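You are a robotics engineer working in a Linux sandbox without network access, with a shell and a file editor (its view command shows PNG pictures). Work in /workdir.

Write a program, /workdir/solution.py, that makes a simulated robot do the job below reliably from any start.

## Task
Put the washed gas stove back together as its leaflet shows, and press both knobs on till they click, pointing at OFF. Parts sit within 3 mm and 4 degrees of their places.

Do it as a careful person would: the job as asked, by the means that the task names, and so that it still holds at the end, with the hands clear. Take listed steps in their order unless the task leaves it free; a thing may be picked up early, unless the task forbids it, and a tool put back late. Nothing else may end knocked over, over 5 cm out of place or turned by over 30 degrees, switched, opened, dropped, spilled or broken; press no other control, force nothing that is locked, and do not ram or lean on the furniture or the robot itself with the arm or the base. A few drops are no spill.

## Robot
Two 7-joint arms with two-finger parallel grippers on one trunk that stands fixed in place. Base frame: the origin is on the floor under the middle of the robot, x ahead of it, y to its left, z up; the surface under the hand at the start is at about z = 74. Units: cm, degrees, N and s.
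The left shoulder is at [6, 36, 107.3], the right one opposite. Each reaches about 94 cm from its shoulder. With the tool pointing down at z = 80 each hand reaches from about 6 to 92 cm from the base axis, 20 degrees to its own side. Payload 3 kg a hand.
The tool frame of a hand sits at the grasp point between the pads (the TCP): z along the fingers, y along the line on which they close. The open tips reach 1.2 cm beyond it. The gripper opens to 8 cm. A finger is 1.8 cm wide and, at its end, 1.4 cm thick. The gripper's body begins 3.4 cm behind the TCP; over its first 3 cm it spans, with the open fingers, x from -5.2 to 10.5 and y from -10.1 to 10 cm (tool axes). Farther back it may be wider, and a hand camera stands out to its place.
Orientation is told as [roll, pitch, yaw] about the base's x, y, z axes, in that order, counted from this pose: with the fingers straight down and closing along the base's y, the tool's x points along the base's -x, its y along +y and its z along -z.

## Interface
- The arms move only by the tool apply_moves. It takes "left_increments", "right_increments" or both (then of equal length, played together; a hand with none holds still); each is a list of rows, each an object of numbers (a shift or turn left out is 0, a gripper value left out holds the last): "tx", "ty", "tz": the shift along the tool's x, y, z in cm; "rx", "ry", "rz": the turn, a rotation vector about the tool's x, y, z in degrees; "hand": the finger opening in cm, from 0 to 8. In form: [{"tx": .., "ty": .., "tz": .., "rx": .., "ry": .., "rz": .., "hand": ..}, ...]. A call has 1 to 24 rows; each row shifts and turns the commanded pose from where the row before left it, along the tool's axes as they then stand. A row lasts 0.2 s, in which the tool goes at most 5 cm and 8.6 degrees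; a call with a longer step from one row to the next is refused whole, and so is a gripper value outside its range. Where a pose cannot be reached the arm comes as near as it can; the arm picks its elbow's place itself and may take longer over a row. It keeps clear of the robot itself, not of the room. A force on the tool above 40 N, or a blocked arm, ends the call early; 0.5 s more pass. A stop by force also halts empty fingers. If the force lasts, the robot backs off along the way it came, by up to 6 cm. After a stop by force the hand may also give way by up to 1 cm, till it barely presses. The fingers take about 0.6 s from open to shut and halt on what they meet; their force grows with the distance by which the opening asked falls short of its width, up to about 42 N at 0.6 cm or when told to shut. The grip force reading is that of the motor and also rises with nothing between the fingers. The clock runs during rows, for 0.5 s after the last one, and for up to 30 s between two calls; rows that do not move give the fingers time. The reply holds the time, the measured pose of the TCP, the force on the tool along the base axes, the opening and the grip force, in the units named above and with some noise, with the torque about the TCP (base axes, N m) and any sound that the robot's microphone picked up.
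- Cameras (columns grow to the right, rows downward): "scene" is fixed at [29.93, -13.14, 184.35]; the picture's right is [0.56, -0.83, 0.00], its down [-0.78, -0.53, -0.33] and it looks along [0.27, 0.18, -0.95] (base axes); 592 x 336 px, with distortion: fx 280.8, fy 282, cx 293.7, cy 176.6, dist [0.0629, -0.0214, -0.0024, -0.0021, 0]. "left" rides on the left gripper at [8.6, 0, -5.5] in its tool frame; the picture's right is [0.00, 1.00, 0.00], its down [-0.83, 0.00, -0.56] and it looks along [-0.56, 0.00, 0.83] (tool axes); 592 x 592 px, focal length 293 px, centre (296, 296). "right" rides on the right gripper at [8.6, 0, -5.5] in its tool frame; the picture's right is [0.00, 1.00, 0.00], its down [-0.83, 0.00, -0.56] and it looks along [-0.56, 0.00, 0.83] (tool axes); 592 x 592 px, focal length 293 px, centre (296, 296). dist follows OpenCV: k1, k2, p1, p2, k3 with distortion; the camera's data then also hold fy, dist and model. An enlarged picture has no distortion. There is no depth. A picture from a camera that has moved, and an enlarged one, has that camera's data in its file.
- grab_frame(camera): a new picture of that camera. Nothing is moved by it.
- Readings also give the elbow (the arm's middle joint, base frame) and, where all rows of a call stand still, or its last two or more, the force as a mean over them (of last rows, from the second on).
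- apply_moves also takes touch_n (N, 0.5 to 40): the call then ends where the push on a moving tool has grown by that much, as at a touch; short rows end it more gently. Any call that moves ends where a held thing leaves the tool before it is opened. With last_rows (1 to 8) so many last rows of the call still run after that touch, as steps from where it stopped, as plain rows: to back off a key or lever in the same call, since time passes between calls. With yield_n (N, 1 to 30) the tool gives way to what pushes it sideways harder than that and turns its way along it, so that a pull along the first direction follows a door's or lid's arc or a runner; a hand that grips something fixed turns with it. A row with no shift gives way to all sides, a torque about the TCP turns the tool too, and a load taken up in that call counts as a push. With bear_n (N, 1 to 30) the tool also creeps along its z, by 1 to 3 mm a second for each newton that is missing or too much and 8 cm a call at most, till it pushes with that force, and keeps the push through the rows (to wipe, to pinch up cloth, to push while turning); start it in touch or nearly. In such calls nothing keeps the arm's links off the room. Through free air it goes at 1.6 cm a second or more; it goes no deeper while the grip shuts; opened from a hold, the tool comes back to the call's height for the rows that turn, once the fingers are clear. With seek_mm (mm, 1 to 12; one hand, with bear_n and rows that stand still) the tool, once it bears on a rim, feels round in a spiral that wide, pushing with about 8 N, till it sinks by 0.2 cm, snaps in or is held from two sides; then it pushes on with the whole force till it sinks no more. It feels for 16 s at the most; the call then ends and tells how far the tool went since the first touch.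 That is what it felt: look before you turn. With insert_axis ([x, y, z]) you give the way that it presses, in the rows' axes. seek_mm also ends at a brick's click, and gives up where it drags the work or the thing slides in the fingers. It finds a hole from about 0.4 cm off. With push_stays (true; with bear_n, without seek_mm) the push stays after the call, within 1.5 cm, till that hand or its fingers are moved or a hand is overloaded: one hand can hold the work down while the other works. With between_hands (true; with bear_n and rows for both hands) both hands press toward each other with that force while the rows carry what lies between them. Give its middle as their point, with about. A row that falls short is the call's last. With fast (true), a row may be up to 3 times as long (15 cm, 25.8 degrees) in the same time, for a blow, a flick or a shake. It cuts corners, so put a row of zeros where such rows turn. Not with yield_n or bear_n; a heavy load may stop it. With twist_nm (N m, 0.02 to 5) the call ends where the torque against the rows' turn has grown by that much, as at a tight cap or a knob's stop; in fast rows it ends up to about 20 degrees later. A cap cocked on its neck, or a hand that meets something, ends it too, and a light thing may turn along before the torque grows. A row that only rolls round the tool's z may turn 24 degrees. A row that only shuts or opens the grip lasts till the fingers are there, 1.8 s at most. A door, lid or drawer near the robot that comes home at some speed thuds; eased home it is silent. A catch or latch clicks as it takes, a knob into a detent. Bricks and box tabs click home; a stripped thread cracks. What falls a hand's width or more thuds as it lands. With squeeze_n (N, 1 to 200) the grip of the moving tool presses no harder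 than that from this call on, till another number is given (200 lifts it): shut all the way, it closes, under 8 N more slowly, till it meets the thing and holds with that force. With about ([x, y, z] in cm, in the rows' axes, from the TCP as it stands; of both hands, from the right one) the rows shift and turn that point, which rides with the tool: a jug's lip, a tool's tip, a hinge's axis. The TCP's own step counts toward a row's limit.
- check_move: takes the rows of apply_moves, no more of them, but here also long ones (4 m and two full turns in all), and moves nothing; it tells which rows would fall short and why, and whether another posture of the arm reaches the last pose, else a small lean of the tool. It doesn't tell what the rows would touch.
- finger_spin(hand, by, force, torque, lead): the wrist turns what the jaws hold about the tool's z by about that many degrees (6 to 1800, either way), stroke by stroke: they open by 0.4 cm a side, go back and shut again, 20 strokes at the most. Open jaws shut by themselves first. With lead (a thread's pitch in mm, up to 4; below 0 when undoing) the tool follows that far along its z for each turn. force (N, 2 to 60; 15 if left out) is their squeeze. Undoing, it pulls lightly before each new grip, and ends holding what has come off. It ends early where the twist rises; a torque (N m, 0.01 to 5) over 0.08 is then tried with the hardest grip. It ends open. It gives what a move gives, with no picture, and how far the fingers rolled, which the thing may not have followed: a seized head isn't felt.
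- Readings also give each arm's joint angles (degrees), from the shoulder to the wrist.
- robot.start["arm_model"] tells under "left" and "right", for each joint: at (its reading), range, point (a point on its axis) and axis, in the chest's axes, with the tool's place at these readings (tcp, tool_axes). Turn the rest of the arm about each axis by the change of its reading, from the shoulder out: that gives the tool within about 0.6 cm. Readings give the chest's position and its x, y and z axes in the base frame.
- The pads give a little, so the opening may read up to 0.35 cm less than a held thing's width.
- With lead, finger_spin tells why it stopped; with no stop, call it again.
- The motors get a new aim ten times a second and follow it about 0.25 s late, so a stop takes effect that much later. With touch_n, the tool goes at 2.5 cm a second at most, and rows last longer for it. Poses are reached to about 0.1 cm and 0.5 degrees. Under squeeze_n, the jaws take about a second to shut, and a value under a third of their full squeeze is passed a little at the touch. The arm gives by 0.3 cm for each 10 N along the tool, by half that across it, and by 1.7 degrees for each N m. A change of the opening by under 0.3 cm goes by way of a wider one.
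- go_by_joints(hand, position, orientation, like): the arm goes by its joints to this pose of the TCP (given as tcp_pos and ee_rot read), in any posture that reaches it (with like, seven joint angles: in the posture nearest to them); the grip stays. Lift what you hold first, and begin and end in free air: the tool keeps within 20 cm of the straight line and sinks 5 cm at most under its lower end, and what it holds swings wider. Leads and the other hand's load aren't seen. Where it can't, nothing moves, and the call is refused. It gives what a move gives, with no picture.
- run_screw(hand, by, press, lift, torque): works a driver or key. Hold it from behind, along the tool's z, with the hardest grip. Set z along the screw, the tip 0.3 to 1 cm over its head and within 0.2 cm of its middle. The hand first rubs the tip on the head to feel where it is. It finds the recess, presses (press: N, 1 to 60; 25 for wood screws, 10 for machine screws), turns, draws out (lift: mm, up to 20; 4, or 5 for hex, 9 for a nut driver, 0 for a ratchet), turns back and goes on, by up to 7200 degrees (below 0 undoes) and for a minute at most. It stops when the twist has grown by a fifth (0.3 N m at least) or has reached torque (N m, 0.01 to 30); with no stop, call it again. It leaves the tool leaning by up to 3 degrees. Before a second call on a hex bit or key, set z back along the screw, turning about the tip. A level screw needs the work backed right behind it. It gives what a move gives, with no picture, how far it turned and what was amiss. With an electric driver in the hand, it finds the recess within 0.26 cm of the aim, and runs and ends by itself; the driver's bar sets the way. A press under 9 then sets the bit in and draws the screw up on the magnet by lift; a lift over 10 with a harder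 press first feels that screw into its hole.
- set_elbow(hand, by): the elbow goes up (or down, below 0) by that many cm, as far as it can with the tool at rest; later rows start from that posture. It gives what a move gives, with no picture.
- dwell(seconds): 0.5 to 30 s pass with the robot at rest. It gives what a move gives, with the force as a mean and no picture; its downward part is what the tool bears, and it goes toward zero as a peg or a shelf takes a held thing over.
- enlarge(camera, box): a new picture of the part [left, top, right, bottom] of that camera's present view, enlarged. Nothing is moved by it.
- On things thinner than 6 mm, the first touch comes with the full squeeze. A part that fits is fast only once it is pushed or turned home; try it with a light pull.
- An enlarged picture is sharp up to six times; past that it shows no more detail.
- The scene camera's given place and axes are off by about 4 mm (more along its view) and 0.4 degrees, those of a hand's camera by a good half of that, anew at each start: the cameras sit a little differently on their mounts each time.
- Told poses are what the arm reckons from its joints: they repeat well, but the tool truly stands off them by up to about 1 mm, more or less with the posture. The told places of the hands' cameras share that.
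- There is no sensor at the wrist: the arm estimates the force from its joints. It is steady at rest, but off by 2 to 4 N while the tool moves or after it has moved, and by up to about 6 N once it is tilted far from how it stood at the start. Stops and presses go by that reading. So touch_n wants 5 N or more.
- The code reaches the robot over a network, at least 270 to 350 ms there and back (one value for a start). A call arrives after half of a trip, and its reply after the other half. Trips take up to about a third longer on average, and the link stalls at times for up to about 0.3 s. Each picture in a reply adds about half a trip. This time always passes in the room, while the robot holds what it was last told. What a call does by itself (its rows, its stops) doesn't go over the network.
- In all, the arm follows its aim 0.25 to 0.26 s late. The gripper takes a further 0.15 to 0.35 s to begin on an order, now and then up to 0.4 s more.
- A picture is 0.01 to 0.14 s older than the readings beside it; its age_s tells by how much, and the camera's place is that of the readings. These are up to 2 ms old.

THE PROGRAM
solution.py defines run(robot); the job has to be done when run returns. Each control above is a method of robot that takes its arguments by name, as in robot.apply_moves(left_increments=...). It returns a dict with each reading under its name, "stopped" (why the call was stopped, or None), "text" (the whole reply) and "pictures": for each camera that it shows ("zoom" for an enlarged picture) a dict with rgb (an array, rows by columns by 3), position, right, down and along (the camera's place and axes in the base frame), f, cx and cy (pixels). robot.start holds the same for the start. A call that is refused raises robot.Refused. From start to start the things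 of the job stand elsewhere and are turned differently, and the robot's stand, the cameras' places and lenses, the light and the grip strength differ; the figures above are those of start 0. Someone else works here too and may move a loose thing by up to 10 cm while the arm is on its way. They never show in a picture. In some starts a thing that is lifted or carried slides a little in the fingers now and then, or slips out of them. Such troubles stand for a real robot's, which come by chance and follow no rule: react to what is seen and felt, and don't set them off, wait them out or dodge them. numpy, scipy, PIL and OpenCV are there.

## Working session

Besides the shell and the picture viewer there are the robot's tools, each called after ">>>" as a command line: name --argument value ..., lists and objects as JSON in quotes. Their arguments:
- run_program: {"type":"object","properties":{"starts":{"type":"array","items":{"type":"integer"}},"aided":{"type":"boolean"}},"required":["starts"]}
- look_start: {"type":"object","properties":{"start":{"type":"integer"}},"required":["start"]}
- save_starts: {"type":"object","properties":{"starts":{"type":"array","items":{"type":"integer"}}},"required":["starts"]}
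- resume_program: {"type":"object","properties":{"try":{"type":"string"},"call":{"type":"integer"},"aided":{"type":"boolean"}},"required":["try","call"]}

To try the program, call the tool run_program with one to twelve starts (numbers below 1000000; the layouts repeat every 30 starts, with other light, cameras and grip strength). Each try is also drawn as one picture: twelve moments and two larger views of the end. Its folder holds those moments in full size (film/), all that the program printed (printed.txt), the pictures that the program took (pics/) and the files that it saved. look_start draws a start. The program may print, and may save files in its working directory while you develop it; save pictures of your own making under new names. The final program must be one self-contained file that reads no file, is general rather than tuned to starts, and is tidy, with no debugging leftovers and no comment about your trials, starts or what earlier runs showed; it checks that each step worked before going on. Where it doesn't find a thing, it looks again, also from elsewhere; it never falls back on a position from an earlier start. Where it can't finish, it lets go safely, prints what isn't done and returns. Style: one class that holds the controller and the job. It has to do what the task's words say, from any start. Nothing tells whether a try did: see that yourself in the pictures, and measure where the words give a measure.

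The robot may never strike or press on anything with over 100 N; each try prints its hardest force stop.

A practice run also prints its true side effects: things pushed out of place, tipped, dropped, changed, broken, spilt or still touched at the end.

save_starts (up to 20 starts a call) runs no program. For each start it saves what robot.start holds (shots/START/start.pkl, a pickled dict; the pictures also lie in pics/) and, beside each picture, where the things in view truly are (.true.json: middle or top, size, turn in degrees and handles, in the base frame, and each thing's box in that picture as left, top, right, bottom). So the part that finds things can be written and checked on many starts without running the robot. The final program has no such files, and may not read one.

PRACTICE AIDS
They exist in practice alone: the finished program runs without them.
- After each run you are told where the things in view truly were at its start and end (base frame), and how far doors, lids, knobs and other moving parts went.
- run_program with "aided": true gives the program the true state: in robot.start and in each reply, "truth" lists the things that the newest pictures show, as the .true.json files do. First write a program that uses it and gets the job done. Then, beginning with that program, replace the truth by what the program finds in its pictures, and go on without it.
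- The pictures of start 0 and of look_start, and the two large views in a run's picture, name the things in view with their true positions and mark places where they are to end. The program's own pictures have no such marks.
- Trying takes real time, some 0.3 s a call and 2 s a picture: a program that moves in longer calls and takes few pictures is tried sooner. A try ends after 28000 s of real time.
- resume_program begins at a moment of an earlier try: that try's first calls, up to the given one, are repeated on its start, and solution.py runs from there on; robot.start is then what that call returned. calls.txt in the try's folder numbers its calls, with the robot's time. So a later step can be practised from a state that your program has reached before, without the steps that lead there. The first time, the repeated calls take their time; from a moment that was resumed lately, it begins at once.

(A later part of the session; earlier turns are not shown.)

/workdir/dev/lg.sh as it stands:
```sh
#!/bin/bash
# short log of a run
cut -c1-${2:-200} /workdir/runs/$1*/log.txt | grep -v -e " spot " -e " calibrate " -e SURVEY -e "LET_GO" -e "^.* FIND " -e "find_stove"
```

```bash
cd /workdir; ls runs; cat runs/008_start5/printed.txt; tail -3 runs/008_start5/log.txt | cut -c1-200; dmesg 2>/dev/null | tail -5; cat /sys/fs/cgroup/memory.events /sys/fs/cgroup/memory.peak /sys/fs/cgroup/memory.max 2>/dev/null; dev/lg.sh 008_start4 220
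```

```text
002_start0
003_start0
004_start0
005_start0
006_start0
007_start0
007_start1
007_start2
007_start3
008_start0
008_start1
008_start11
008_start2
008_start3
008_start4
008_start5
008_start6
008_start7
008_start8
[14 33s]    fit 5 calibrate stove [5] (65.61 0.83 73.63 h0.1 l0.0) -> (65.37 0.66 73.86 h-0.0 l0.2) q0.77 TRUE [64.6, 1.0, 78.6] h0 l0 foot 74.0
[17 43s]    fit 6 calibrate stove [6] (65.61 0.83 73.63 h0.1 l0.0) -> (65.67 1.21 73.71 h0.1 l0.1) q0.77 TRUE [64.6, 1.0, 78.6] h0 l0 foot 74.0
[19 48s]    fit 7 calibrate stove [7] (65.61 0.83 73.63 h0.1 l0.0) -> (65.81 0.76 73.88 h-0.0 l0.3) q0.78 TRUE [64.6, 1.0, 78.6] h0 l0 foot 74.0
[10 20s] FIND_STOVE => True  cpu 4
[23 62s] CALIBRATE right => True (70.29 -3.89 73.96 h-0.1 l0.0) mount [ 0.12 -0.02  0.22] [ 0.18 -0.18  0.06] cpu 61
[37 137s] CALIBRATE left => True (70.36 -4.06 73.80 h0.2 l0.0) mount [ 0.06 -0.23  0.13] [-0.32 -0.03 -0.09] cpu 3
[41 164s] LOOK_FOR drip ring [54.97 22.44 73.72] => (54.96 22.45 73.83 h-0.0 l0.0)  cpu 2
[41 164s] PLAN drip ring (54.96 22.45 73.83 h-0.0 l0.0) => [left (-4.14 -2.39 1.95 h-60.0 l0.0)]  cpu 0
[43 172s]    fit 18 pick drip ring [18] (54.96 22.45 73.83 h-0.0 l0.0) -> (54.94 22.47 73.87 h-0.0 l0.0) q0.64 TRUE [54.9, 22.5, 75.0] h-2 l0 foot 74.0
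[47 183s] PICK left drip ring => None tool (50.81 20.12 79.32 h-59.7 l0.4) w 0.00 J [14, 21, 5, 141, -6, 18, -35] cpu 0
[51 190s] LOOK_FOR drip ring [54.96 22.45 73.83] => (54.98 22.60 73.82 h-0.0 l0.0)  cpu 3
[51 190s] PLAN drip ring (54.98 22.60 73.82 h-0.0 l0.0) => [right (-4.78 0.00 1.95 h90.0 l0.0)]  cpu 0
[55 207s]    fit 20 pick drip ring [21] (54.98 22.60 73.82 h-0.0 l0.0) -> (54.94 22.77 73.89 h-0.0 l0.0) q0.44 TRUE [54.9, 22.7, 75.0] h-3 l0 foot 74.0
[59 218s] PICK right drip ring => (-0.01 -4.79 2.03 h90.1 l0.2) tool (50.12 22.73 79.36 h90.1 l0.2) w 0.32 J [39, 56, 18, 77, -20, 50, -27] cpu 0
[61 224s]    fit 21 in_hand drip ring [22] (70.26 -3.88 83.65 h-15.3 l0.1) -> (70.27 -3.79 83.80 h-14.6 l0.1) q0.63 TRUE [70.3, -3.9, 84.8] h-16 l0 foot 83.8
[61 224s]    stove at hover (0.02 -0.00 0.03 h-0.1 l0.0) q0.51
[61 224s] LINE_UP right drip ring => [(-0.11 -4.77 1.88 h90.1 l0.2) [0.0 (70.29 -3.89 80.16 h-15.1 l0.0) 0.0]] tool (65.63 -2.65 85.67 h74.8 l0.3) w 0.32 J [16, 39, 15, 95, -13, 47, -38] cpu 0
[63 232s]   ! apply_moves stopped in row 16 (right hand): the force on the tool changed by as much as was asked; the commanded pose now  heard None [] [65.67, -2.77, 82.13] [1.1, 0.9, -0.6] w 0.32
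[63 232s] LOWER right drip ring => True tool (65.67 -2.77 82.13 h74.8 l0.3) w 0.32 J [17, 43, 14, 95, -14, 44, -37] cpu 0
[65 236s] PUT right drip ring => [70.31 -3.92 80.27]  cpu 1
[69 244s]    fit 22 inspect drip ring [23, 24] (70.29 -3.89 80.16 h-0.1 l0.0) -> (70.19 -3.84 80.23 h-0.1 l0.6) q0.59 TRUE [70.2, -4.0, 81.2] h-16 l0 foot 80.2
[69 244s] CHECK right drip ring => (-0.10 0.05 6.27 h-0.0 l0.6)  cpu 1
[69 244s] FIT_PART drip ring (0.00 0.00 6.20 h0.0 l0.0) => True  cpu 21
[74 265s] LOOK_FOR burner base [73.16 17.25 73.8 ] => (73.16 17.25 73.80 h-0.0 l0.0)  cpu 2
[74 265s] PLAN burner base (73.16 17.25 73.80 h-0.0 l0.0) => [left (-4.15 0.00 2.30 h-90.0 l0.0)]  cpu 1
[77 276s]    fit 29 pick burner base [27] (73.16 17.25 73.80 h-0.0 l0.0) -> (73.14 17.26 73.83 h-0.0 l0.0) q0.79 TRUE [73.1, 17.3, 75.1] h82 l0 foot 74.0
[81 287s] PICK left burner base => (-0.00 4.18 2.28 h-90.3 l0.2) tool (68.97 17.28 79.62 h-90.3 l0.4) w 0.42 J [4, 42, 13, 101, -14, 39, -65] cpu 0
[84 296s]    fit 30 in_hand burner base [28] (70.42 -4.03 83.93 h0.1 l0.4) -> (70.46 -4.09 83.93 h-0.3 l0.2) q0.78 TRUE [70.4, -4.0, 85.2] h81 l0 foot 84.1
[84 296s]    stove at hover (-0.01 -0.00 0.02 h-0.0 l0.0) q0.67
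[84 296s] LINE_UP left burner base => [(-0.06 4.22 2.28 h-90.3 l0.1) [0.0 (70.36 -4.06 80.40 h0.2 l0.0) 0.0]] tool (66.24 -4.00 86.20 h-90.2 l0.3) w 0.42 J [19, 46, 18, 83, -16, 53, -48] cpu 1
[86 303s]   ! apply_moves stopped in row 13 (left hand): the force on the tool changed by as much as was asked; the commanded pose now l heard None [] [66.14, -4.05, 83.0] [0.3, -1.2, 0.1] w 0.42
[86 303s] LOWER left burner base => False tool (66.14 -4.05 83.00 h-90.1 l0.1) w 0.42 J [20, 49, 18, 83, -17, 51, -47] cpu 0
[89 309s]    fit 31 in_hand burner base [29] (70.36 -4.09 83.93 h0.2 l0.1) -> (70.39 -4.04 83.89 h0.6 l0.1) q0.79 TRUE [70.3, -4.0, 85.2] h81 l0 foot 84.1
[89 309s]    stove at hover (0.03 -0.01 0.00 h-0.0 l0.0) q0.69
[89 309s] LINE_UP left burner base => [(-0.02 4.25 2.32 h-90.3 l0.1) [0.1 (70.36 -4.06 80.40 h0.2 l0.0) 0.1]] tool (66.14 -4.01 86.20 h-90.1 l0.1) w 0.42 J [19, 46, 18, 83, -16, 53, -48] cpu 1
[91 317s] LOWER left burner base => True tool (66.18 -4.01 83.01 h-90.5 l0.4) w 0.42 J [20, 50, 18, 82, -17, 51, -48] cpu 0
[93 322s] PUT left burner base => [70.42 -4.06 80.67]  cpu 1
[97 331s]    fit 32 inspect burner base [30, 31] (70.36 -4.06 80.40 h0.2 l0.0) -> (70.30 -4.05 80.46 h0.2 l0.1) q0.80 TRUE [70.3, -4.0, 81.7] h81 l0 foot 80.6
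[97 331s] CHECK left burner base => (-0.07 0.01 6.66 h0.0 l0.1)  cpu 1
[97 331s] FIT_PART burner base (0.00 0.00 6.60 h0.0 l0.0) => True  cpu 11
[101 345s] LOOK_FOR flame ring [81.24 31.89 73.8 ] => (81.19 31.87 73.82 h-0.0 l0.0)  cpu 1
[101 345s] PLAN flame ring (81.19 31.87 73.82 h-0.0 l0.0) => [left (-3.29 1.90 2.00 h-120.0 l0.0)]  cpu 0
[104 355s]    fit 36 pick flame ring [34] (81.19 31.87 73.82 h-0.0 l0.0) -> (81.17 31.85 73.85 h-0.0 l0.0) q0.88 TRUE [81.1, 31.9, 74.9] h165 l0 foot 74.0
[108 366s] PICK left flame ring => (0.02 3.78 2.10 h-120.2 l0.2) tool (77.79 33.74 79.33 h-120.2 l0.2) w 1.57 J [-12, 53, 17, 83, -19, 48, -108] cpu 0
[111 376s]    fit 37 in_hand flame ring [35] (70.53 -4.07 85.64 h45.1 l0.0) -> (70.59 -4.07 85.66 h45.0 l0.1) q0.82 TRUE [70.5, -4.1, 86.7] h-150 l0 foot 85.8
[111 376s]    stove at hover (0.01 0.02 -0.01 h0.0 l0.0) q0.69
[111 376s] LINE_UP left flame ring => [(0.01 3.84 2.09 h-120.2 l0.3) [0.0 (70.36 -4.06 82.10 h45.2 l0.0) 0.0]] tool (66.88 -5.07 87.73 h-75.1 l0.2) w 1.57 J [20, 47, 19, 79, -17, 57, -33] cpu 1
[113 383s]   ! apply_moves stopped in row 14 (left hand): the force on the tool changed by as much as was asked; the commanded pose now l heard None [] [66.63, -5.05, 84.24] [-0.8, -0.1, -1.0] w 1.57
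[113 383s] LOWER left flame ring => True tool (66.63 -5.05 84.24 h-74.6 l0.5) w 1.57 J [21, 50, 18, 79, -18, 53, -31] cpu 0
[115 387s] PUT left flame ring => [70.34 -4.   82.18]  cpu 1
[119 395s]    fit 38 inspect flame ring [36, 37] (70.36 -4.06 82.10 h0.2 l0.0) -> (70.32 -4.07 82.17 h0.2 l0.1) q0.90 TRUE [70.3, -4.0, 83.2] h-150 l0 foot 82.3
[119 395s] CHECK left flame ring => (-0.04 -0.01 8.37 h-0.0 l0.1)  cpu 1
[119 395s] FIT_PART flame ring (0.00 0.00 8.30 h0.0 l0.0) => True  cpu 8
[124 416s] LOOK_FOR ring cover [ 86.48 -29.07  73.98] => (86.47 -28.99 74.01 h0.0 l0.0)  cpu 2
[124 416s] PLAN ring cover (86.47 -28.99 74.01 h0.0 l0.0) => [right (-3.58 0.00 1.40 h90.0 l0.0)]  cpu 0
[126 425s]    fit 48 pick ring cover [40] (86.47 -28.99 74.01 h0.0 l0.0) -> (86.43 -29.00 74.02 h0.0 l0.0) q0.74 TRUE [86.4, -29.1, 74.5] h-93 l0 foot 74.0
[130 435s] PICK right ring cover => (-0.05 -3.59 1.41 h89.8 l0.1) tool (82.85 -29.00 78.86 h89.8 l0.1) w 2.42 J [0, 64, 9, 61, -10, 56, -80] cpu 0
[132 440s]    fit 49 in_hand ring cover [41] (70.17 -3.93 87.11 h-14.8 l0.4) -> (70.16 -3.95 87.13 h-14.9 l0.5) q0.64 TRUE [70.2, -4.0, 87.6] h-107 l0 foot 87.0
[132 440s]    stove at hover (-0.01 -0.07 0.03 h-0.1 l0.0) q0.60
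[132 440s] LINE_UP right ring cover => [(-0.03 -3.58 1.39 h89.8 l0.1) [0.0 (70.29 -3.89 83.56 h-15.1 l0.0) 0.0]] tool (66.68 -3.05 88.50 h75.0 l0.4) w 2.42 J [18, 37, 12, 94, -10, 50, -41] cpu 1
[134 448s]   ! apply_moves stopped in row 16 (right hand): the force on the tool changed by as much as was asked; the commanded pose now  heard None [] [66.92, -2.98, 84.92] [-0.5, 0.9, -0.2] w 2.42
[134 448s] LOWER right ring cover => True tool (66.92 -2.98 84.92 h74.6 l0.1) w 2.42 J [20, 41, 10, 93, -9, 47, -41] cpu 0
[136 452s] PUT right ring cover => [70.38 -3.9  83.54]  cpu 1
[140 460s]    fit 50 inspect ring cover [42, 43] (70.29 -3.89 83.56 h-0.1 l0.0) -> (70.33 -3.83 83.63 h-0.1 l0.2) q0.70 TRUE [70.3, -4.0, 84.1] h-108 l0 foot 83.6
[140 460s] CHECK right ring cover => (0.04 0.06 9.68 h-0.0 l0.2)  cpu 1
[140 460s] FIT_PART ring cover (0.00 0.00 9.60 h0.0 l0.0) => True  cpu 10
[144 474s] LOOK_FOR crown [ 72.36 -47.89  73.95] => (72.40 -47.77 73.96 h-0.0 l0.0)  cpu 1
[144 474s] PLAN crown (72.40 -47.77 73.96 h-0.0 l0.0) => [right (0.00 0.00 3.60 h30.0 l0.0)]  cpu 4
[146 483s]    fit 55 pick crown [46] (72.40 -47.77 73.96 h-0.0 l0.0) -> (72.42 -47.73 73.94 h-0.0 l0.0) q0.78 TRUE [72.4, -47.9, 75.7] h164 l0 foot 74.0
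[150 494s] PICK right crown => (-0.02 -0.02 3.61 h30.1 l0.0) tool (72.41 -47.72 81.01 h30.1 l0.0) w 4.05 J [-7, 42, -3, 97, 3, 41, -42] cpu 0
[153 503s]    fit 56 in_hand crown [47] (70.51 -3.91 84.87 h44.6 l0.3) -> (70.44 -3.94 84.86 h44.7 l0.7) q0.78 TRUE [70.4, -4.0, 86.6] h-157 l0 foot 84.8
[153 503s]    stove at hover (-0.03 -0.05 0.03 h-0.1 l0.0) q0.61
[153 503s] LINE_UP right crown => [(0.03 0.05 3.62 h30.1 l0.6) [1.0 (70.29 -3.89 81.36 h44.9 l0.0) 1.0]] tool (70.47 -3.92 88.48 h74.7 l0.3) w 4.03 J [18, 43, 12, 84, -10, 54, -43] cpu 1
[155 510s] LOWER right crown => True tool (70.36 -3.91 86.10 h75.1 l0.9) w 4.03 J [17, 45, 12, 84, -9, 52, -44] cpu 0
[157 514s] PUT right crown => [70.29 -3.88 82.48]  cpu 1
[161 522s]    fit 57 inspect crown [48, 49] (70.29 -3.89 81.36 h-0.1 l0.0) -> (70.33 -3.93 81.44 h-0.1 l0.3) q0.71 TRUE [70.3, -4.0, 83.1] h-156 l0 foot 81.4
[161 522s] CHECK right crown => (0.04 -0.04 7.48 h-0.0 l0.3)  cpu 1
[161 522s] FIT_PART crown (0.00 0.00 7.40 h0.0 l0.0) => True  cpu 10
[165 536s] LOOK_FOR crown cover [ 81.04 -55.59  73.97] => (81.21 -55.56 73.97 h0.0 l0.0)  cpu 2
[165 536s] PLAN crown cover (81.21 -55.56 73.97 h0.0 l0.0) => [right (0.00 0.00 1.74 h15.0 l8.0)]  cpu 1
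[167 544s]    fit 74 pick crown cover [52] (81.21 -55.56 73.97 h0.0 l0.0) -> (81.22 -55.58 73.96 h0.0 l0.0) q0.69 TRUE [81.2, -55.7, 74.7] h-32 l0 foot 74.0
[171 555s] PICK right crown cover => (0.19 -0.05 1.72 h14.8 l8.1) tool (81.19 -55.58 79.13 h14.8 l8.1) w 4.28 J [-14, 59, -2, 70, 8, 44, -35] cpu 0
[174 562s]    fit 75 in_hand crown cover [53] (70.08 -3.84 87.59 h45.0 l0.1) -> (69.95 -3.88 87.66 h45.1 l0.5) q0.50 TRUE [70.0, -3.9, 88.4] h13 l0 foot 87.6
[174 562s]    fit 76 in_hand crown cover [53] (70.08 -3.84 87.59 h45.0 l0.1) -> (69.87 -3.94 87.69 h45.5 l0.7) q0.53 TRUE [70.0, -3.9, 88.4] h13 l0 foot 87.6
[174 562s]    stove at hover (-0.04 -0.05 0.03 h-0.1 l0.0) q0.58
[176 567s]    fit 77 in_hand crown cover [54] (70.26 -3.92 87.58 h45.1 l0.2) -> (70.28 -3.88 87.53 h45.0 l0.1) q0.54 TRUE [70.4, -3.9, 88.2] h13 l1 foot 87.4
[176 567s]    fit 78 in_hand crown cover [54] (70.26 -3.92 87.58 h45.1 l0.2) -> (70.30 -3.85 87.51 h45.0 l0.1) q0.55 TRUE [70.4, -3.9, 88.2] h13 l1 foot 87.4
[176 567s]    stove at hover (-0.02 -0.03 0.02 h-0.1 l0.0) q0.60
[176 567s] LINE_UP right crown cover => [(0.30 0.07 1.67 h14.8 l8.6) [0.4 (70.29 -3.89 84.06 h44.9 l0.0) 0.4]] tool (70.39 -3.85 89.21 h59.8 l8.7) w 4.28 J [16, 39, 11, 92, -3, 43, -33] cpu 2
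[178 575s] LOWER right crown cover => True tool (70.36 -3.94 86.28 h59.3 l8.6) w 4.28 J [17, 41, 11, 92, -3, 40, -33] cpu 0
[180 579s] PUT right crown cover => [70.27 -3.94 84.58]  cpu 2
[184 586s]    fit 79 inspect crown cover [55, 56] (70.29 -3.89 84.06 h-0.1 l0.0) -> (70.38 -3.85 84.20 h-0.1 l2.3) q0.68 TRUE [70.4, -4.0, 84.8] h13 l0 foot 84.1
[184 586s] CHECK right crown cover => (0.08 0.05 10.24 h0.0 l2.3)  cpu 1
[184 586s] FIT_PART crown cover (0.00 0.00 10.10 h0.0 l0.0) => True  cpu 10
[188 625s] LOOK_FOR pan support [ 61.12 -31.19  73.88] => (61.17 -31.20 73.93 h2.4 l0.0)  cpu 5
[188 625s] PLAN pan support (61.17 -31.20 73.93 h2.4 l0.0) => [right (-3.68 -3.68 4.89 h45.0 l8.0)]  cpu 0
[190 635s]    fit 83 pick pan support [59] (61.17 -31.20 73.93 h2.4 l0.0) -> (61.12 -31.18 73.96 h2.4 l0.0) q0.63 TRUE [61.1, -31.3, 76.6] h-177 l0 foot 74.0
[194 646s] PICK right pan support => (-4.43 -0.04 5.63 h45.3 l7.9) tool (57.61 -35.05 82.33 h47.7 l7.8) w 0.59 J [6, 20, -4, 137, 21, 19, -65] cpu 0
[197 655s]    fit 84 in_hand pan support [60] (70.29 -3.93 85.14 h0.0 l0.3) -> (70.23 -3.84 85.14 h0.2 l0.8) q0.63 TRUE [70.2, -4.0, 87.8] h-180 l0 foot 85.1
[197 655s]    stove at hover (-0.00 -0.05 0.00 h-0.0 l0.0) q0.52
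[197 655s] LINE_UP right pan support => [(-4.45 0.06 5.63 h45.2 l7.4) [0.0 (70.29 -3.89 81.46 h-0.1 l0.0) 0.0]] tool (66.64 -7.60 90.09 h45.3 l8.1) w 0.59 J [22, 29, 3, 106, 3, 37, -23] cpu 1
[199 666s]   ! apply_moves stopped in row 16 (right hand): the force on the tool changed by as much as was asked; the commanded pose now  heard None [] [66.76, -7.51, 86.47] [1.5, 3.0, -3.3] w 0.59
[199 666s] LOWER right pan support => True tool (66.76 -7.51 86.47 h44.9 l8.2) w 0.59 J [22, 33, 3, 106, 2, 33, -22] cpu 0
[201 670s] PUT right pan support => [70.41 -3.8  81.53]  cpu 1
[205 677s]    fit 85 inspect pan support [61, 62] (70.29 -3.89 81.46 h-0.1 l0.0) -> (70.39 -3.78 81.41 h-0.2 l0.2) q0.64 TRUE [70.4, -3.9, 84.1] h-180 l0 foot 81.5
[205 677s] CHECK right pan support => (0.09 0.11 7.46 h-0.1 l0.2)  cpu 1
[205 677s] FIT_PART pan support (0.00 0.00 7.50 h0.0 l0.0) => True  cpu 36
[210 699s] LOOK_FOR knob [49.54 36.28 73.8 ] => (56.20 36.99 73.81 h69.7 l0.0)  cpu 2
[210 699s] PLAN knob (56.20 36.99 73.81 h69.7 l0.0) => [left (0.00 0.00 1.90 h-90.0 l0.0)]  cpu 0
[212 705s]    fit 100 pick knob [65] (56.20 36.99 73.81 h69.7 l0.0) -> (56.17 36.94 73.82 h70.7 l0.0) q0.71 TRUE [56.1, 37.0, 75.1] h75 l0 foot 74.0
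[216 716s] PICK left knob => (-0.00 -0.00 1.94 h-90.0 l0.2) tool (56.14 36.94 79.20 h-19.3 l0.2) w 3.04 J [-2, 24, 1, 136, 0, 20, -20] cpu 0
[218 721s]    fit 101 in_hand knob [66] (59.20 6.45 84.97 h0.3 l0.1) -> (59.27 6.48 84.89 h-0.0 l1.1) q0.80 TRUE [59.2, 6.6, 86.2] h1 l2 foot 85.0
[218 721s]    stove at hover (0.03 -0.08 -0.02 h-0.1 l0.0) q0.65
[218 721s] LINE_UP left knob => [(0.03 0.06 2.02 h-89.7 l1.2) [0.0 (59.08 6.51 81.50 h0.2 l0.0) 0.0]] tool (59.21 6.45 86.91 h-89.7 l0.1) w 3.02 J [11, 28, 18, 114, -13, 40, -52] cpu 1
[220 729s]   ! apply_moves stopped in row 15 (left hand): the force on the tool changed by as much as was asked; the commanded pose now l heard snap [] [59.1, 6.49, 83.55] [-0.4, -0.1, -0.8] w 3.02
[221 732s] LOWER left knob => True tool (59.10 6.50 83.55 h-89.5 l0.7) w 3.02 J [12, 31, 17, 114, -14, 38, -51] cpu 0
[223 737s] PUT left knob => [59.14  6.53 81.53]  cpu 1
[227 745s]    fit 102 inspect knob [67, 68] (59.08 6.51 81.50 h0.2 l0.0) -> (59.14 6.57 81.61 h1.9 l1.6) q0.82 TRUE [59.1, 6.6, 82.8] h2 l0 foot 81.7
[227 745s] CHECK left knob => (-11.19 10.66 7.82 h1.7 l1.6)  cpu 1
[227 745s] FIT_PART knob (-11.25 10.60 7.70 h0.0 l0.0) => True  cpu 10
[231 762s] LOOK_FOR knob [49.54 36.28 73.8 ] => (49.53 36.30 73.84 h-30.7 l0.0)  cpu 2
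[231 762s] PLAN knob (49.53 36.30 73.84 h-30.7 l0.0) => [left (0.00 0.00 1.99 h-0.0 l8.0)]  cpu 0
[233 769s]    fit 116 pick knob [71] (49.53 36.30 73.84 h-30.7 l0.0) -> (49.54 36.30 73.85 h-30.5 l0.0) q0.70 TRUE [49.5, 36.3, 75.1] h-30 l0 foot 74.0
[237 781s] PICK left knob => (-0.29 0.02 1.95 h-0.2 l8.0) tool (49.50 36.31 79.33 h-30.7 l8.1) w 3.11 J [1, 18, -1, 144, -8, 26, -23] cpu 0
[239 787s]    fit 117 in_hand knob [72] (59.11 -14.71 84.94 h-0.1 l0.1) -> (59.11 -14.74 84.95 h0.0 l1.1) q0.76 TRUE [59.1, -14.7, 86.3] h0 l0 foot 85.1
[239 787s]    stove at hover (-0.03 0.05 -0.01 h0.0 l0.0) q0.72
[239 787s] LINE_UP left knob => [(-0.29 -0.01 1.94 h-0.3 l8.9) [0.04 (59.15 -14.69 81.50 h0.2 l0.0) 0.0]] tool (59.09 -14.73 86.91 h-0.3 l7.9) w 3.11 J [36, 51, 10, 71, -2, 65, 43] cpu 1
[241 795s]   ! apply_moves stopped in row 15 (left hand): the force on the tool changed by as much as was asked; the commanded pose now l heard snap [] [59.16, -14.62, 83.53] [-1.7, 0.8, -0.4] w 3.11
[242 798s] LOWER left knob => True tool (59.16 -14.62 83.53 h-0.5 l8.7) w 3.11 J [36, 54, 10, 70, -2, 62, 42] cpu 0
[244 802s] PUT left knob => [ 59.15 -14.65  81.57]  cpu 1
[248 810s]    fit 118 inspect knob [73, 74] (59.15 -14.69 81.50 h0.2 l0.0) -> (59.14 -14.62 81.60 h-0.1 l0.4) q0.80 TRUE [59.1, -14.6, 82.8] h0 l0 foot 81.7
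[248 810s] CHECK left knob => (-11.26 -10.52 7.80 h-0.3 l0.4)  cpu 1
[248 810s] FIT_PART knob (-11.25 -10.60 7.70 h0.0 l0.0) => True  cpu 10
```

```bash
cd /workdir && dev/lg.sh 008_start3 200 | grep -v -e "stove at hover" -e FIT_PART -e "PUT " -e "as much as was asked.*heard None" | sed 's/J \[.*//'
```

```text
[10 20s] FIND_STOVE => True  cpu 4
[23 89s] CALIBRATE right => True (65.15 -3.97 73.90 h0.0 l0.0) mount [-0.12  0.01 -0.27] [-0.15 -0.02  0.02] cpu 62
[37 134s] CALIBRATE left => True (65.36 -4.00 73.83 h0.1 l0.0) mount [-0.11 -0.01  0.  ] [-0.13 -0.04  0.02] cpu 3
[41 161s] LOOK_FOR drip ring [55.79 25.31 73.75] => (55.79 25.29 73.82 h-0.0 l0.0)  cpu 3
[41 161s] PLAN drip ring (55.79 25.29 73.82 h-0.0 l0.0) => [left (4.14 2.39 1.95 h-60.0 l0.0)]  cpu 0
[43 170s]    fit 18 pick drip ring [18] (55.79 25.29 73.82 h-0.0 l0.0) -> (55.77 25.27 73.91 h-0.0 l0.0) q0.54 TRUE [55.7, 25.3, 75.0] h3 l0 foot 74.0
[46 179s] PICK left drip ring => None tool (59.90 27.67 79.84 h-60.4 l0.1) w 0.96 
[50 186s] LOOK_FOR drip ring [55.79 25.29 73.82] => (55.84 25.33 73.84 h0.0 l0.0)  cpu 4
[50 186s] PLAN drip ring (55.84 25.33 73.84 h0.0 l0.0) => [right (-4.62 -1.24 1.95 h105.0 l0.0)]  cpu 0
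[54 204s]    fit 20 pick drip ring [21] (55.84 25.33 73.84 h0.0 l0.0) -> (55.66 25.31 73.91 h0.0 l0.0) q0.59 TRUE [55.8, 25.3, 75.0] h3 l0 foot 74.0
[58 215s] PICK right drip ring => (0.06 -4.76 2.06 h105.2 l0.1) tool (51.03 24.02 79.40 h105.3 l0.0) w 0.32 
[60 220s]    fit 21 in_hand drip ring [22] (65.17 -3.92 83.43 h-29.7 l0.2) -> (65.10 -3.93 83.19 h-30.0 l1.0) q0.65 TRUE [65.2, -3.9, 84.2] h-26 l1 foot 83.0
[62 224s]    fit 22 in_hand drip ring [23] (65.15 -3.96 83.63 h-30.2 l0.0) -> (65.14 -3.93 83.58 h-30.1 l0.1) q0.68 TRUE [65.3, -3.9, 84.6] h-26 l0 foot 83.6
[62 224s] LINE_UP right drip ring => [(0.07 -4.67 2.35 h105.2 l1.1) [0.0 (65.15 -3.97 80.10 h-30.0 l0.0) 0.0]] tool (60.61 -2.64 85.85 h75.0 l1.0) w 0.29 
[64 232s] LOWER right drip ring => True tool (60.62 -2.59 82.43 h75.4 l1.1) w 0.29 
[70 244s]    fit 23 inspect drip ring [24, 25] (65.15 -3.97 80.10 h0.0 l0.0) -> (65.09 -3.95 80.22 h0.0 l0.7) q0.62 TRUE [65.3, -4.0, 81.2] h-28 l0 foot 80.2
[70 244s] CHECK right drip ring => (-0.07 0.02 6.32 h-0.0 l0.7)  cpu 1
[75 265s] LOOK_FOR burner base [78.33 18.05 73.89] => (78.46 17.94 73.82 h-0.0 l0.0)  cpu 2
[75 265s] PLAN burner base (78.46 17.94 73.82 h-0.0 l0.0) => [left (-4.15 0.00 2.30 h-90.0 l0.0)]  cpu 0
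[77 274s]    fit 30 pick burner base [28] (78.46 17.94 73.82 h-0.0 l0.0) -> (78.44 17.91 73.87 h-0.0 l0.0) q0.64 TRUE [78.4, 17.9, 75.1] h92 l0 foot 74.0
[81 284s] PICK left burner base => (0.00 4.10 2.27 h-90.0 l0.2) tool (74.32 17.96 79.64 h-90.0 l0.2) w 0.45 
[83 290s]    fit 31 in_hand burner base [29] (65.29 -4.03 83.97 h15.3 l0.2) -> (65.49 -4.06 83.91 h14.7 l0.3) q0.69 TRUE [65.4, -4.1, 85.1] h107 l0 foot 84.0
[85 294s]    fit 32 in_hand burner base [30] (65.46 -4.06 83.90 h14.7 l0.2) -> (65.48 -4.06 83.94 h14.8 l0.3) q0.69 TRUE [65.3, -4.0, 85.2] h106 l0 foot 84.1
[85 294s] LINE_UP left burner base => [(-0.09 4.31 2.29 h-90.0 l0.5) [0.4 (65.36 -4.00 80.43 h15.1 l0.0) 0.4]] tool (61.29 -5.08 86.22 h-75.3 l0.3) w 0.45 
[87 301s] LOWER left burner base => True tool (61.19 -5.09 83.29 h-74.7 l0.4) w 0.45 
[93 313s]    fit 33 inspect burner base [31, 32] (65.36 -4.00 80.43 h0.1 l0.0) -> (65.29 -4.02 80.48 h0.1 l0.2) q0.77 TRUE [65.2, -4.0, 81.7] h107 l0 foot 80.6
[93 313s] CHECK left burner base => (-0.07 -0.02 6.65 h-0.0 l0.2)  cpu 1
[97 327s] LOOK_FOR flame ring [76.37 30.62 73.82] => (76.35 30.63 73.82 h0.0 l0.0)  cpu 1
[97 327s] PLAN flame ring (76.35 30.63 73.82 h0.0 l0.0) => [left (2.69 2.69 2.00 h-45.0 l0.0)]  cpu 0
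[99 334s]    fit 36 pick flame ring [35] (76.35 30.63 73.82 h0.0 l0.0) -> (76.32 30.61 73.87 h0.0 l0.0) q0.77 TRUE [76.3, 30.6, 74.9] h-95 l0 foot 74.0
[103 344s] PICK left flame ring => (-0.01 -3.85 1.97 h-44.7 l0.1) tool (78.99 33.36 79.33 h-44.7 l0.2) w 1.60 
[105 349s]    fit 37 in_hand flame ring [36] (65.29 -4.01 85.70 h-30.1 l0.1) -> (65.41 -4.02 85.72 h-29.8 l0.3) q0.78 TRUE [65.4, -4.0, 86.7] h-124 l0 foot 85.8
[105 349s] LINE_UP left flame ring => [(-0.04 -3.73 1.95 h-44.7 l0.3) [0.0 (65.36 -4.00 82.13 h-29.9 l0.0) 0.0]] tool (69.00 -3.00 87.67 h-74.8 l0.0) w 1.60 
[107 357s] LOWER left flame ring => True tool (68.96 -2.98 84.14 h-74.4 l0.5) w 1.60 
[113 369s]    fit 38 inspect flame ring [37, 38] (65.36 -4.00 82.13 h0.1 l0.0) -> (65.40 -3.98 82.21 h0.1 l0.2) q0.85 TRUE [65.3, -4.0, 83.2] h-124 l0 foot 82.3
[113 369s] CHECK left flame ring => (0.04 0.02 8.38 h-0.0 l0.2)  cpu 1
[118 390s] LOOK_FOR ring cover [ 93.24 -27.76  73.92] => (93.20 -27.70 73.92 h-0.0 l0.0)  cpu 2
[118 390s] PLAN ring cover (93.20 -27.70 73.92 h-0.0 l0.0) => [right (-0.93 -3.46 1.59 h165.0 l32.0)]  cpu 0
[122 406s]    fit 47 pick ring cover [41] (93.20 -27.70 73.92 h-0.0 l0.0) -> (93.22 -27.72 73.96 h-0.0 l0.0) q0.81 TRUE [93.3, -27.8, 74.5] h-158 l0 foot 74.0
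[126 416s] PICK right ring cover => (-0.84 -3.52 1.31 h164.9 l32.2) tool (92.25 -31.13 78.94 h165.1 l32.3) w 2.50 
[128 421s]    fit 48 in_hand ring cover [42] (65.27 -3.94 87.07 h-75.2 l0.3) -> (65.19 -4.24 87.13 h-77.1 l0.1) q0.81 TRUE [65.3, -4.2, 87.7] h124 l0 foot 87.1
[130 425s]    fit 49 in_hand ring cover [43] (65.17 -3.99 86.99 h-75.1 l0.1) -> (65.15 -3.98 86.99 h-75.1 l0.2) q0.80 TRUE [65.3, -4.0, 87.5] h124 l0 foot 87.0
[130 425s] LINE_UP right ring cover => [(-0.55 -3.42 1.41 h165.0 l32.1) [0.0 (65.15 -3.97 83.50 h-75.0 l0.0) 0.0]] tool (61.73 -3.70 88.49 h89.9 l32.0) w 2.50 
[132 433s] LOWER right ring cover => True tool (61.71 -3.69 85.11 h89.9 l32.3) w 2.50 
[138 444s]    fit 50 inspect ring cover [44, 45] (65.15 -3.97 83.50 h0.0 l0.0) -> (65.12 -3.97 83.57 h0.0 l0.2) q0.77 TRUE [65.3, -4.0, 84.1] h124 l0 foot 83.6
[138 444s] CHECK right ring cover => (-0.03 -0.01 9.67 h-0.0 l0.2)  cpu 1
[144 465s]    fit 53 spot_fallen crown [46, 47, 48] (68.68 -54.02 74.73 h180.0 l24.0) -> (69.00 -54.17 74.33 h179.1 l25.1) q0.32 TRUE [69.6, -26.7, 75.7] h109 l0 foot 74.0
[144 465s]    fit 54 spot_fallen crown [46, 47, 48] (69.00 -54.17 74.33 h179.1 l25.1) -> (69.06 -54.19 74.25 h179.1 l25.1) q0.32 TRUE [69.6, -26.7, 75.7] h109 l0 foot 74.0
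[144 465s]    fit 55 spot_fallen crown [46, 47, 48] (67.25 -54.02 77.85 h0.0 l154.0) -> (67.59 -53.98 77.38 h-15.6 l154.8) q0.32 TRUE [69.6, -26.7, 75.7] h109 l0 foot 74.0
[144 465s]    fit 56 spot_fallen crown [46, 47, 48] (67.59 -53.98 77.38 h-15.6 l154.8) -> (67.63 -53.98 77.33 h-16.0 l154.9) q0.32 TRUE [69.6, -26.7, 75.7] h109 l0 foot 74.0
[144 465s]    fit 57 spot_fallen crown [46, 47, 48] (68.32 -54.75 74.46 h135.0 l16.0) -> (68.51 -54.73 74.21 h134.9 l19.4) q0.31 TRUE [69.6, -26.7, 75.7] h109 l0 foot 74.0
[144 465s]    fit 58 spot_fallen crown [46, 47, 48] (60.39 -54.89 74.46 h90.0 l16.0) -> (60.91 -54.74 74.04 h91.1 l13.6) q0.31 TRUE [69.6, -26.7, 75.7] h109 l0 foot 74.0
[144 465s]    fit 59 spot_fallen crown [46, 47, 48] (60.91 -54.74 74.04 h91.1 l13.6) -> (60.94 -54.74 73.99 h91.3 l13.6) q0.32 TRUE [69.6, -26.7, 75.7] h109 l0 foot 74.0
[148 485s]    fit 60 inspect crown [49, 50] (55.19 -39.97 73.90 h0.0 l0.0) -> (55.05 -39.99 74.03 h-0.0 l0.5) q0.07 TRUE [69.6, -26.7, 75.7] h109 l0 foot 74.0
[148 485s] LOOK_FOR crown [ 68.19 -53.02  73.9 ] => None  cpu 13
[154 500s]    fit 61 spot_fallen crown [51, 52, 53] (68.81 -53.99 74.73 h180.0 l24.0) -> (68.95 -54.17 74.44 h179.1 l25.0) q0.31 TRUE [69.6, -26.7, 75.7] h109 l0 foot 74.0
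[154 500s]    fit 62 spot_fallen crown [51, 52, 53] (68.95 -54.17 74.44 h179.1 l25.0) -> (68.99 -54.19 74.38 h179.1 l25.0) q0.30 TRUE [69.6, -26.7, 75.7] h109 l0 foot 74.0
[154 500s]    fit 63 spot_fallen crown [51, 52, 53] (67.38 -53.99 77.85 h0.0 l154.0) -> (67.52 -53.97 77.51 h-15.8 l154.6) q0.31 TRUE [69.6, -26.7, 75.7] h109 l0 foot 74.0
[154 500s]    fit 64 spot_fallen crown [51, 52, 53] (67.52 -53.97 77.51 h-15.8 l154.6) -> (67.58 -53.99 77.46 h-15.8 l155.2) q0.30 TRUE [69.6, -26.7, 75.7] h109 l0 foot 74.0
[154 500s]    fit 65 spot_fallen crown [51, 52, 53] (69.69 -63.03 77.34 h161.7 l128.1) -> (69.71 -63.12 77.29 h162.0 l128.8) q0.34 TRUE [69.6, -26.7, 75.7] h109 l0 foot 74.0
[154 500s]    fit 66 spot_fallen crown [51, 52, 53] (67.27 -61.62 75.47 h-16.4 l50.0) -> (67.09 -62.03 75.37 h-17.5 l51.3) q0.32 TRUE [69.6, -26.7, 75.7] h109 l0 foot 74.0
[154 500s]    fit 67 spot_fallen crown [51, 52, 53] (67.09 -62.03 75.37 h-17.5 l51.3) -> (67.00 -62.25 75.39 h-17.9 l51.0) q0.34 TRUE [69.6, -26.7, 75.7] h109 l0 foot 74.0
[154 500s]    fit 68 spot_fallen crown [51, 52, 53] (60.61 -54.02 77.67 h-102.9 l167.0) -> (60.82 -53.99 77.24 h-81.7 l166.0) q0.32 TRUE [69.6, -26.7, 75.7] h109 l0 foot 74.0
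[154 500s]    fit 69 spot_fallen crown [51, 52, 53] (60.82 -53.99 77.24 h-81.7 l166.0) -> (60.78 -54.02 77.24 h-62.5 l167.7) q0.34 TRUE [69.6, -26.7, 75.7] h109 l0 foot 74.0
[158 520s]    fit 70 inspect crown [54, 55] (69.71 -63.12 77.29 h162.0 l128.8) -> (69.78 -63.22 77.40 h167.9 l122.6) q0.22 TRUE [69.6, -26.7, 75.7] h109 l0 foot 74.0
[158 520s] LOOK_FOR crown [ 68.32 -53.39  73.88] => None  cpu 12
[174 566s]    fit 71 spot_fallen crown [60, 61, 62] (68.72 -54.05 74.73 h180.0 l24.0) -> (69.04 -54.16 74.28 h179.1 l24.7) q0.31 TRUE [69.6, -26.7, 75.7] h109 l0 foot 74.0
[174 566s]    fit 72 spot_fallen crown [60, 61, 62] (69.04 -54.16 74.28 h179.1 l24.7) -> (69.07 -54.18 74.23 h179.1 l24.9) q0.31 TRUE [69.6, -26.7, 75.7] h109 l0 foot 74.0
[174 566s]    fit 73 spot_fallen crown [60, 61, 62] (67.28 -54.05 77.85 h0.0 l154.0) -> (67.54 -53.95 77.43 h-16.6 l154.0) q0.31 TRUE [69.6, -26.7, 75.7] h109 l0 foot 74.0
[174 566s]    fit 74 spot_fallen crown [60, 61, 62] (67.54 -53.95 77.43 h-16.6 l154.0) -> (67.62 -53.98 77.34 h-15.7 l154.6) q0.31 TRUE [69.6, -26.7, 75.7] h109 l0 foot 74.0
[174 566s]    fit 75 spot_fallen crown [60, 61, 62] (67.18 -61.28 75.47 h-16.4 l50.0) -> (67.08 -61.56 75.53 h-17.3 l50.7) q0.33 TRUE [69.6, -26.7, 75.7] h109 l0 foot 74.0
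[174 566s]    fit 76 spot_fallen crown [60, 61, 62] (67.08 -61.56 75.53 h-17.3 l50.7) -> (66.92 -61.92 75.57 h-17.6 l50.5) q0.36 TRUE [69.6, -26.7, 75.7] h109 l0 foot 74.0
[174 566s]    fit 77 spot_fallen crown [60, 61, 62] (69.66 -62.18 77.61 h156.5 l128.0) -> (69.62 -62.48 77.62 h162.3 l129.5) q0.34 TRUE [69.6, -26.7, 75.7] h109 l0 foot 74.0
[174 566s]    fit 78 spot_fallen crown [60, 61, 62] (69.62 -62.48 77.62 h162.3 l129.5) -> (69.41 -62.83 77.69 h162.6 l129.6) q0.36 TRUE [69.6, -26.7, 75.7] h109 l0 foot 74.0
[174 566s]    fit 79 spot_fallen crown [60, 61, 62] (68.26 -54.05 74.18 h180.0 l8.0) -> (69.04 -54.46 73.43 h-179.8 l13.1) q0.32 TRUE [69.6, -26.7, 75.7] h109 l0 foot 74.0
[174 566s]    fit 80 spot_fallen crown [60, 61, 62] (69.04 -54.46 73.43 h-179.8 l13.1) -> (69.25 -54.58 72.97 h-179.9 l12.5) q0.36 TRUE [69.6, -26.7, 75.7] h109 l0 foot 74.0
[178 588s]    fit 81 inspect crown [63, 64] (69.41 -62.83 77.69 h162.6 l129.6) -> (69.83 -62.87 77.61 h169.3 l120.5) q0.24 TRUE [69.6, -26.7, 75.7] h109 l0 foot 74.0
[178 588s] LOOK_FOR crown [ 68.23 -53.05  73.89] => None  cpu 14
[192 627s] LOOK_FOR crown [ 69.55 -26.7   73.88] => (69.47 -26.70 73.89 h-0.0 l0.0)  cpu 1
[192 627s] PLAN crown (69.47 -26.70 73.89 h-0.0 l0.0) => [right (0.00 0.00 3.60 h60.0 l0.0)]  cpu 1
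[194 634s]    fit 87 pick crown [71] (69.47 -26.70 73.89 h-0.0 l0.0) -> (69.45 -26.68 73.89 h-0.0 l0.0) q0.80 TRUE [69.6, -26.7, 75.7] h109 l0 foot 74.0
[198 645s] PICK right crown => (-0.00 -0.04 3.57 h60.3 l0.4) tool (69.46 -26.74 80.91 h60.3 l0.4) w 4.06 
[200 651s]    fit 88 in_hand crown [72] (65.11 -3.90 84.81 h15.1 l0.1) -> (64.95 -3.92 84.90 h15.3 l0.5) q0.81 TRUE [65.1, -3.9, 86.7] h125 l0 foot 85.0
[200 651s] LINE_UP right crown => [(0.05 0.11 3.48 h60.3 l0.9) [1.1 (65.15 -3.97 81.30 h15.0 l0.0) 1.1]] tool (65.07 -3.92 88.38 h75.4 l0.4) w 4.06 
[202 658s] LOWER right crown => True tool (65.27 -3.96 86.03 h75.4 l1.2) w 4.06 
[208 670s]    fit 89 inspect crown [73, 74] (65.15 -3.97 81.30 h0.0 l0.0) -> (65.16 -3.90 81.35 h0.0 l0.2) q0.76 TRUE [65.3, -3.9, 83.1] h125 l0 foot 81.4
[208 670s] CHECK right crown => (0.00 0.06 7.45 h0.0 l0.2)  cpu 1
[212 693s] LOOK_FOR crown cover [ 78.8  -36.51  73.91] => (78.80 -36.48 73.92 h-0.0 l0.0)  cpu 2
[212 693s] PLAN crown cover (78.80 -36.48 73.92 h-0.0 l0.0) => [right (0.00 0.00 1.65 h45.0 l0.0)]  cpu 1
[214 702s]    fit 135 pick crown cover [77] (78.80 -36.48 73.92 h-0.0 l0.0) -> (78.82 -36.50 73.91 h-0.0 l0.0) q0.61 TRUE [78.9, -36.5, 74.7] h-12 l0 foot 74.0
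[218 713s] PICK right crown cover => (-0.01 -0.00 1.70 h44.7 l0.0) tool (78.77 -36.51 79.05 h44.7 l0.0) w 4.29 
[220 718s]    fit 136 in_hand crown cover [78] (65.14 -3.98 87.56 h30.1 l0.1) -> (65.01 -4.00 87.66 h30.1 l0.4) q0.77 TRUE [65.2, -3.9, 88.4] h18 l0 foot 87.7
[220 718s] LINE_UP right crown cover => [(0.04 0.12 1.60 h44.7 l0.5) [0.2 (65.15 -3.97 84.00 h30.0 l0.0) 0.2]] tool (65.13 -3.99 89.26 h74.8 l0.1) w 4.29 
[222 725s] LOWER right crown cover => True tool (65.27 -4.00 85.93 h74.8 l0.5) w 4.29 
[228 737s]    fit 137 inspect crown cover [79, 80] (65.15 -3.97 84.00 h0.0 l0.0) -> (65.16 -3.92 84.11 h0.0 l0.1) q0.84 TRUE [65.3, -3.9, 84.8] h18 l0 foot 84.1
[228 737s] CHECK right crown cover => (0.00 0.04 10.21 h0.0 l0.1)  cpu 1
[232 776s] LOOK_FOR pan support [ 47.49 -37.19  73.83] => (47.59 -37.17 73.86 h32.2 l0.0)  cpu 6
[232 776s] PLAN pan support (47.59 -37.17 73.86 h32.2 l0.0) => [right (3.68 3.68 4.80 h45.0 l0.0)]  cpu 0
[234 788s]    fit 148 pick pan support [83] (47.59 -37.17 73.86 h32.2 l0.0) -> (47.64 -37.07 73.86 h32.5 l0.0) q0.03 TRUE [54.8, -37.6, 76.6] h-148 l0 foot 74.0
[234 788s] PICK right pan support => None tool (48.69 -32.10 82.15 h77.4 l0.4) w 2.56 
[238 798s] LOOK_FOR pan support [ 47.59 -37.17  73.86] => (54.67 -37.53 73.92 h31.8 l0.0)  cpu 6
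[238 798s] PLAN pan support (54.67 -37.53 73.92 h31.8 l0.0) => [right (3.68 -3.68 4.80 h-45.0 l0.0)]  cpu 0
[240 809s]    fit 152 pick pan support [86] (54.67 -37.53 73.92 h31.8 l0.0) -> (54.61 -37.51 73.87 h31.9 l0.0) q0.70 TRUE [54.8, -37.6, 76.6] h-148 l0 foot 74.0
[244 820s] PICK right pan support => (5.21 0.01 4.79 h-45.0 l0.2) tool (59.73 -38.69 82.18 h-13.2 l0.1) w 0.58 
[247 827s]    fit 153 in_hand pan support [87] (65.12 -3.94 84.85 h90.2 l0.2) -> (65.09 -3.86 84.97 h90.5 l0.4) q0.52 TRUE [65.3, -3.8, 87.6] h-90 l0 foot 85.0
[247 827s]    fit 154 in_hand pan support [87] (65.12 -3.94 84.85 h90.2 l0.2) -> (65.07 -3.85 84.96 h90.4 l0.4) q0.52 TRUE [65.3, -3.8, 87.6] h-90 l0 foot 85.0
[247 827s] LINE_UP right pan support => [(5.17 0.10 4.68 h-45.2 l0.5) [0.0 (65.15 -3.97 81.40 h90.0 l0.0) 0.0]] tool (68.77 -0.26 89.66 h45.2 l0.2) w 0.58 
[249 836s] LOWER right pan support => True tool (68.87 -0.39 86.15 h44.7 l0.4) w 0.58 
[255 847s]    fit 155 inspect pan support [88, 89] (65.15 -3.97 81.40 h0.0 l0.0) -> (65.21 -3.83 81.30 h-0.3 l0.0) q0.73 TRUE [65.3, -3.9, 84.1] h-90 l0 foot 81.5
[255 847s] CHECK right pan support => (0.06 0.13 7.40 h-0.3 l0.0)  cpu 1
[260 877s] LOOK_FOR knob [44.77 40.68 73.83] => (44.76 40.66 73.85 h-31.0 l0.0)  cpu 2
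[260 877s] PLAN knob (44.76 40.66 73.85 h-31.0 l0.0) => [left (0.00 0.00 1.99 h-30.0 l8.0)]  cpu 0
[262 884s]    fit 195 pick knob [92] (44.76 40.66 73.85 h-31.0 l0.0) -> (44.78 40.59 73.86 h-31.0 l0.0) q0.69 TRUE [44.7, 40.6, 75.1] h-30 l0 foot 74.0
[266 895s] PICK left knob => (-0.34 -0.03 1.98 h-30.1 l8.2) tool (44.77 40.63 79.33 h-61.1 l8.2) w 3.10 
[268 900s]    fit 196 in_hand knob [93] (54.20 6.61 84.95 h0.1 l0.4) -> (54.29 6.64 85.03 h-0.1 l0.7) q0.71 TRUE [54.2, 6.7, 86.3] h0 l1 foot 85.1
[268 900s] LINE_UP left knob => [(-0.39 0.04 1.89 h-30.0 l8.3) [0.0 (54.10 6.58 81.53 h0.1 l0.0) 0.0]] tool (54.16 6.66 86.95 h-30.0 l8.0) w 3.10 
[271 910s]   ! apply_moves  heard snap [] [54.1, 6.59, 83.5] [0.5, 0.0, 9.2] w 3.1
[271 910s] LOWER left knob => True tool (54.10 6.59 83.50 h-30.1 l7.9) w 3.10 
[277 921s]    fit 197 inspect knob [94, 95] (54.10 6.58 81.53 h0.1 l0.0) -> (54.17 6.61 81.64 h-0.5 l1.4) q0.76 TRUE [54.1, 6.6, 82.8] h0 l0 foot 81.7
[277 921s] CHECK left knob => (-11.18 10.62 7.81 h-0.6 l1.4)  cpu 1
[281 945s] LOOK_FOR knob [44.77 40.68 73.83] => (61.06 39.15 73.85 h-36.3 l0.0)  cpu 3
[281 945s] PLAN knob (61.06 39.15 73.85 h-36.3 l0.0) => [left (0.00 0.00 1.90 h-90.0 l0.0)]  cpu 0
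[284 957s]    fit 236 pick knob [98] (61.06 39.15 73.85 h-36.3 l0.0) -> (60.96 39.09 73.85 h-35.8 l0.0) q0.65 TRUE [60.9, 39.1, 75.1] h-32 l0 foot 74.0
[288 968s] PICK left knob => (-0.00 -0.06 1.89 h-89.9 l0.3) tool (60.92 39.10 79.17 h-125.7 l0.3) w 3.04 
[291 977s]    fit 237 in_hand knob [99] (54.36 -14.71 84.94 h0.0 l0.1) -> (54.49 -14.81 84.96 h0.9 l2.0) q0.72 TRUE [54.4, -14.7, 86.2] h4 l0 foot 85.1
[293 980s]    fit 238 in_hand knob [100] (54.14 -14.58 85.05 h0.6 l0.2) -> (54.17 -14.54 85.05 h2.0 l0.8) q0.69 TRUE [54.1, -14.5, 86.3] h4 l2 foot 85.1
[293 980s] LINE_UP left knob => [(-0.07 0.10 1.86 h-92.2 l1.5) [0.0 (54.13 -14.62 81.53 h0.1 l0.0) 0.0]] tool (54.11 -14.51 86.92 h-90.2 l1.8) w 3.04 
[295 988s]   ! apply_moves stopped in row 14 (left hand): the force on the tool changed by as much as was asked; the commanded pose now l heard snap [] [54.1, -14.6, 83.46] [1.0, -2.9, -2.5] w 3.04
[296 990s] LOWER left knob => True tool (54.09 -14.60 83.46 h-92.0 l0.8) w 3.04 
[302 1002s]    fit 239 inspect knob [101, 102] (54.13 -14.62 81.53 h0.1 l0.0) -> (54.16 -14.58 81.60 h1.5 l0.9) q0.77 TRUE [54.1, -14.6, 82.8] h2 l0 foot 81.7
[302 1002s] CHECK left knob => (-11.22 -10.57 7.77 h1.5 l0.9)  cpu 1
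```

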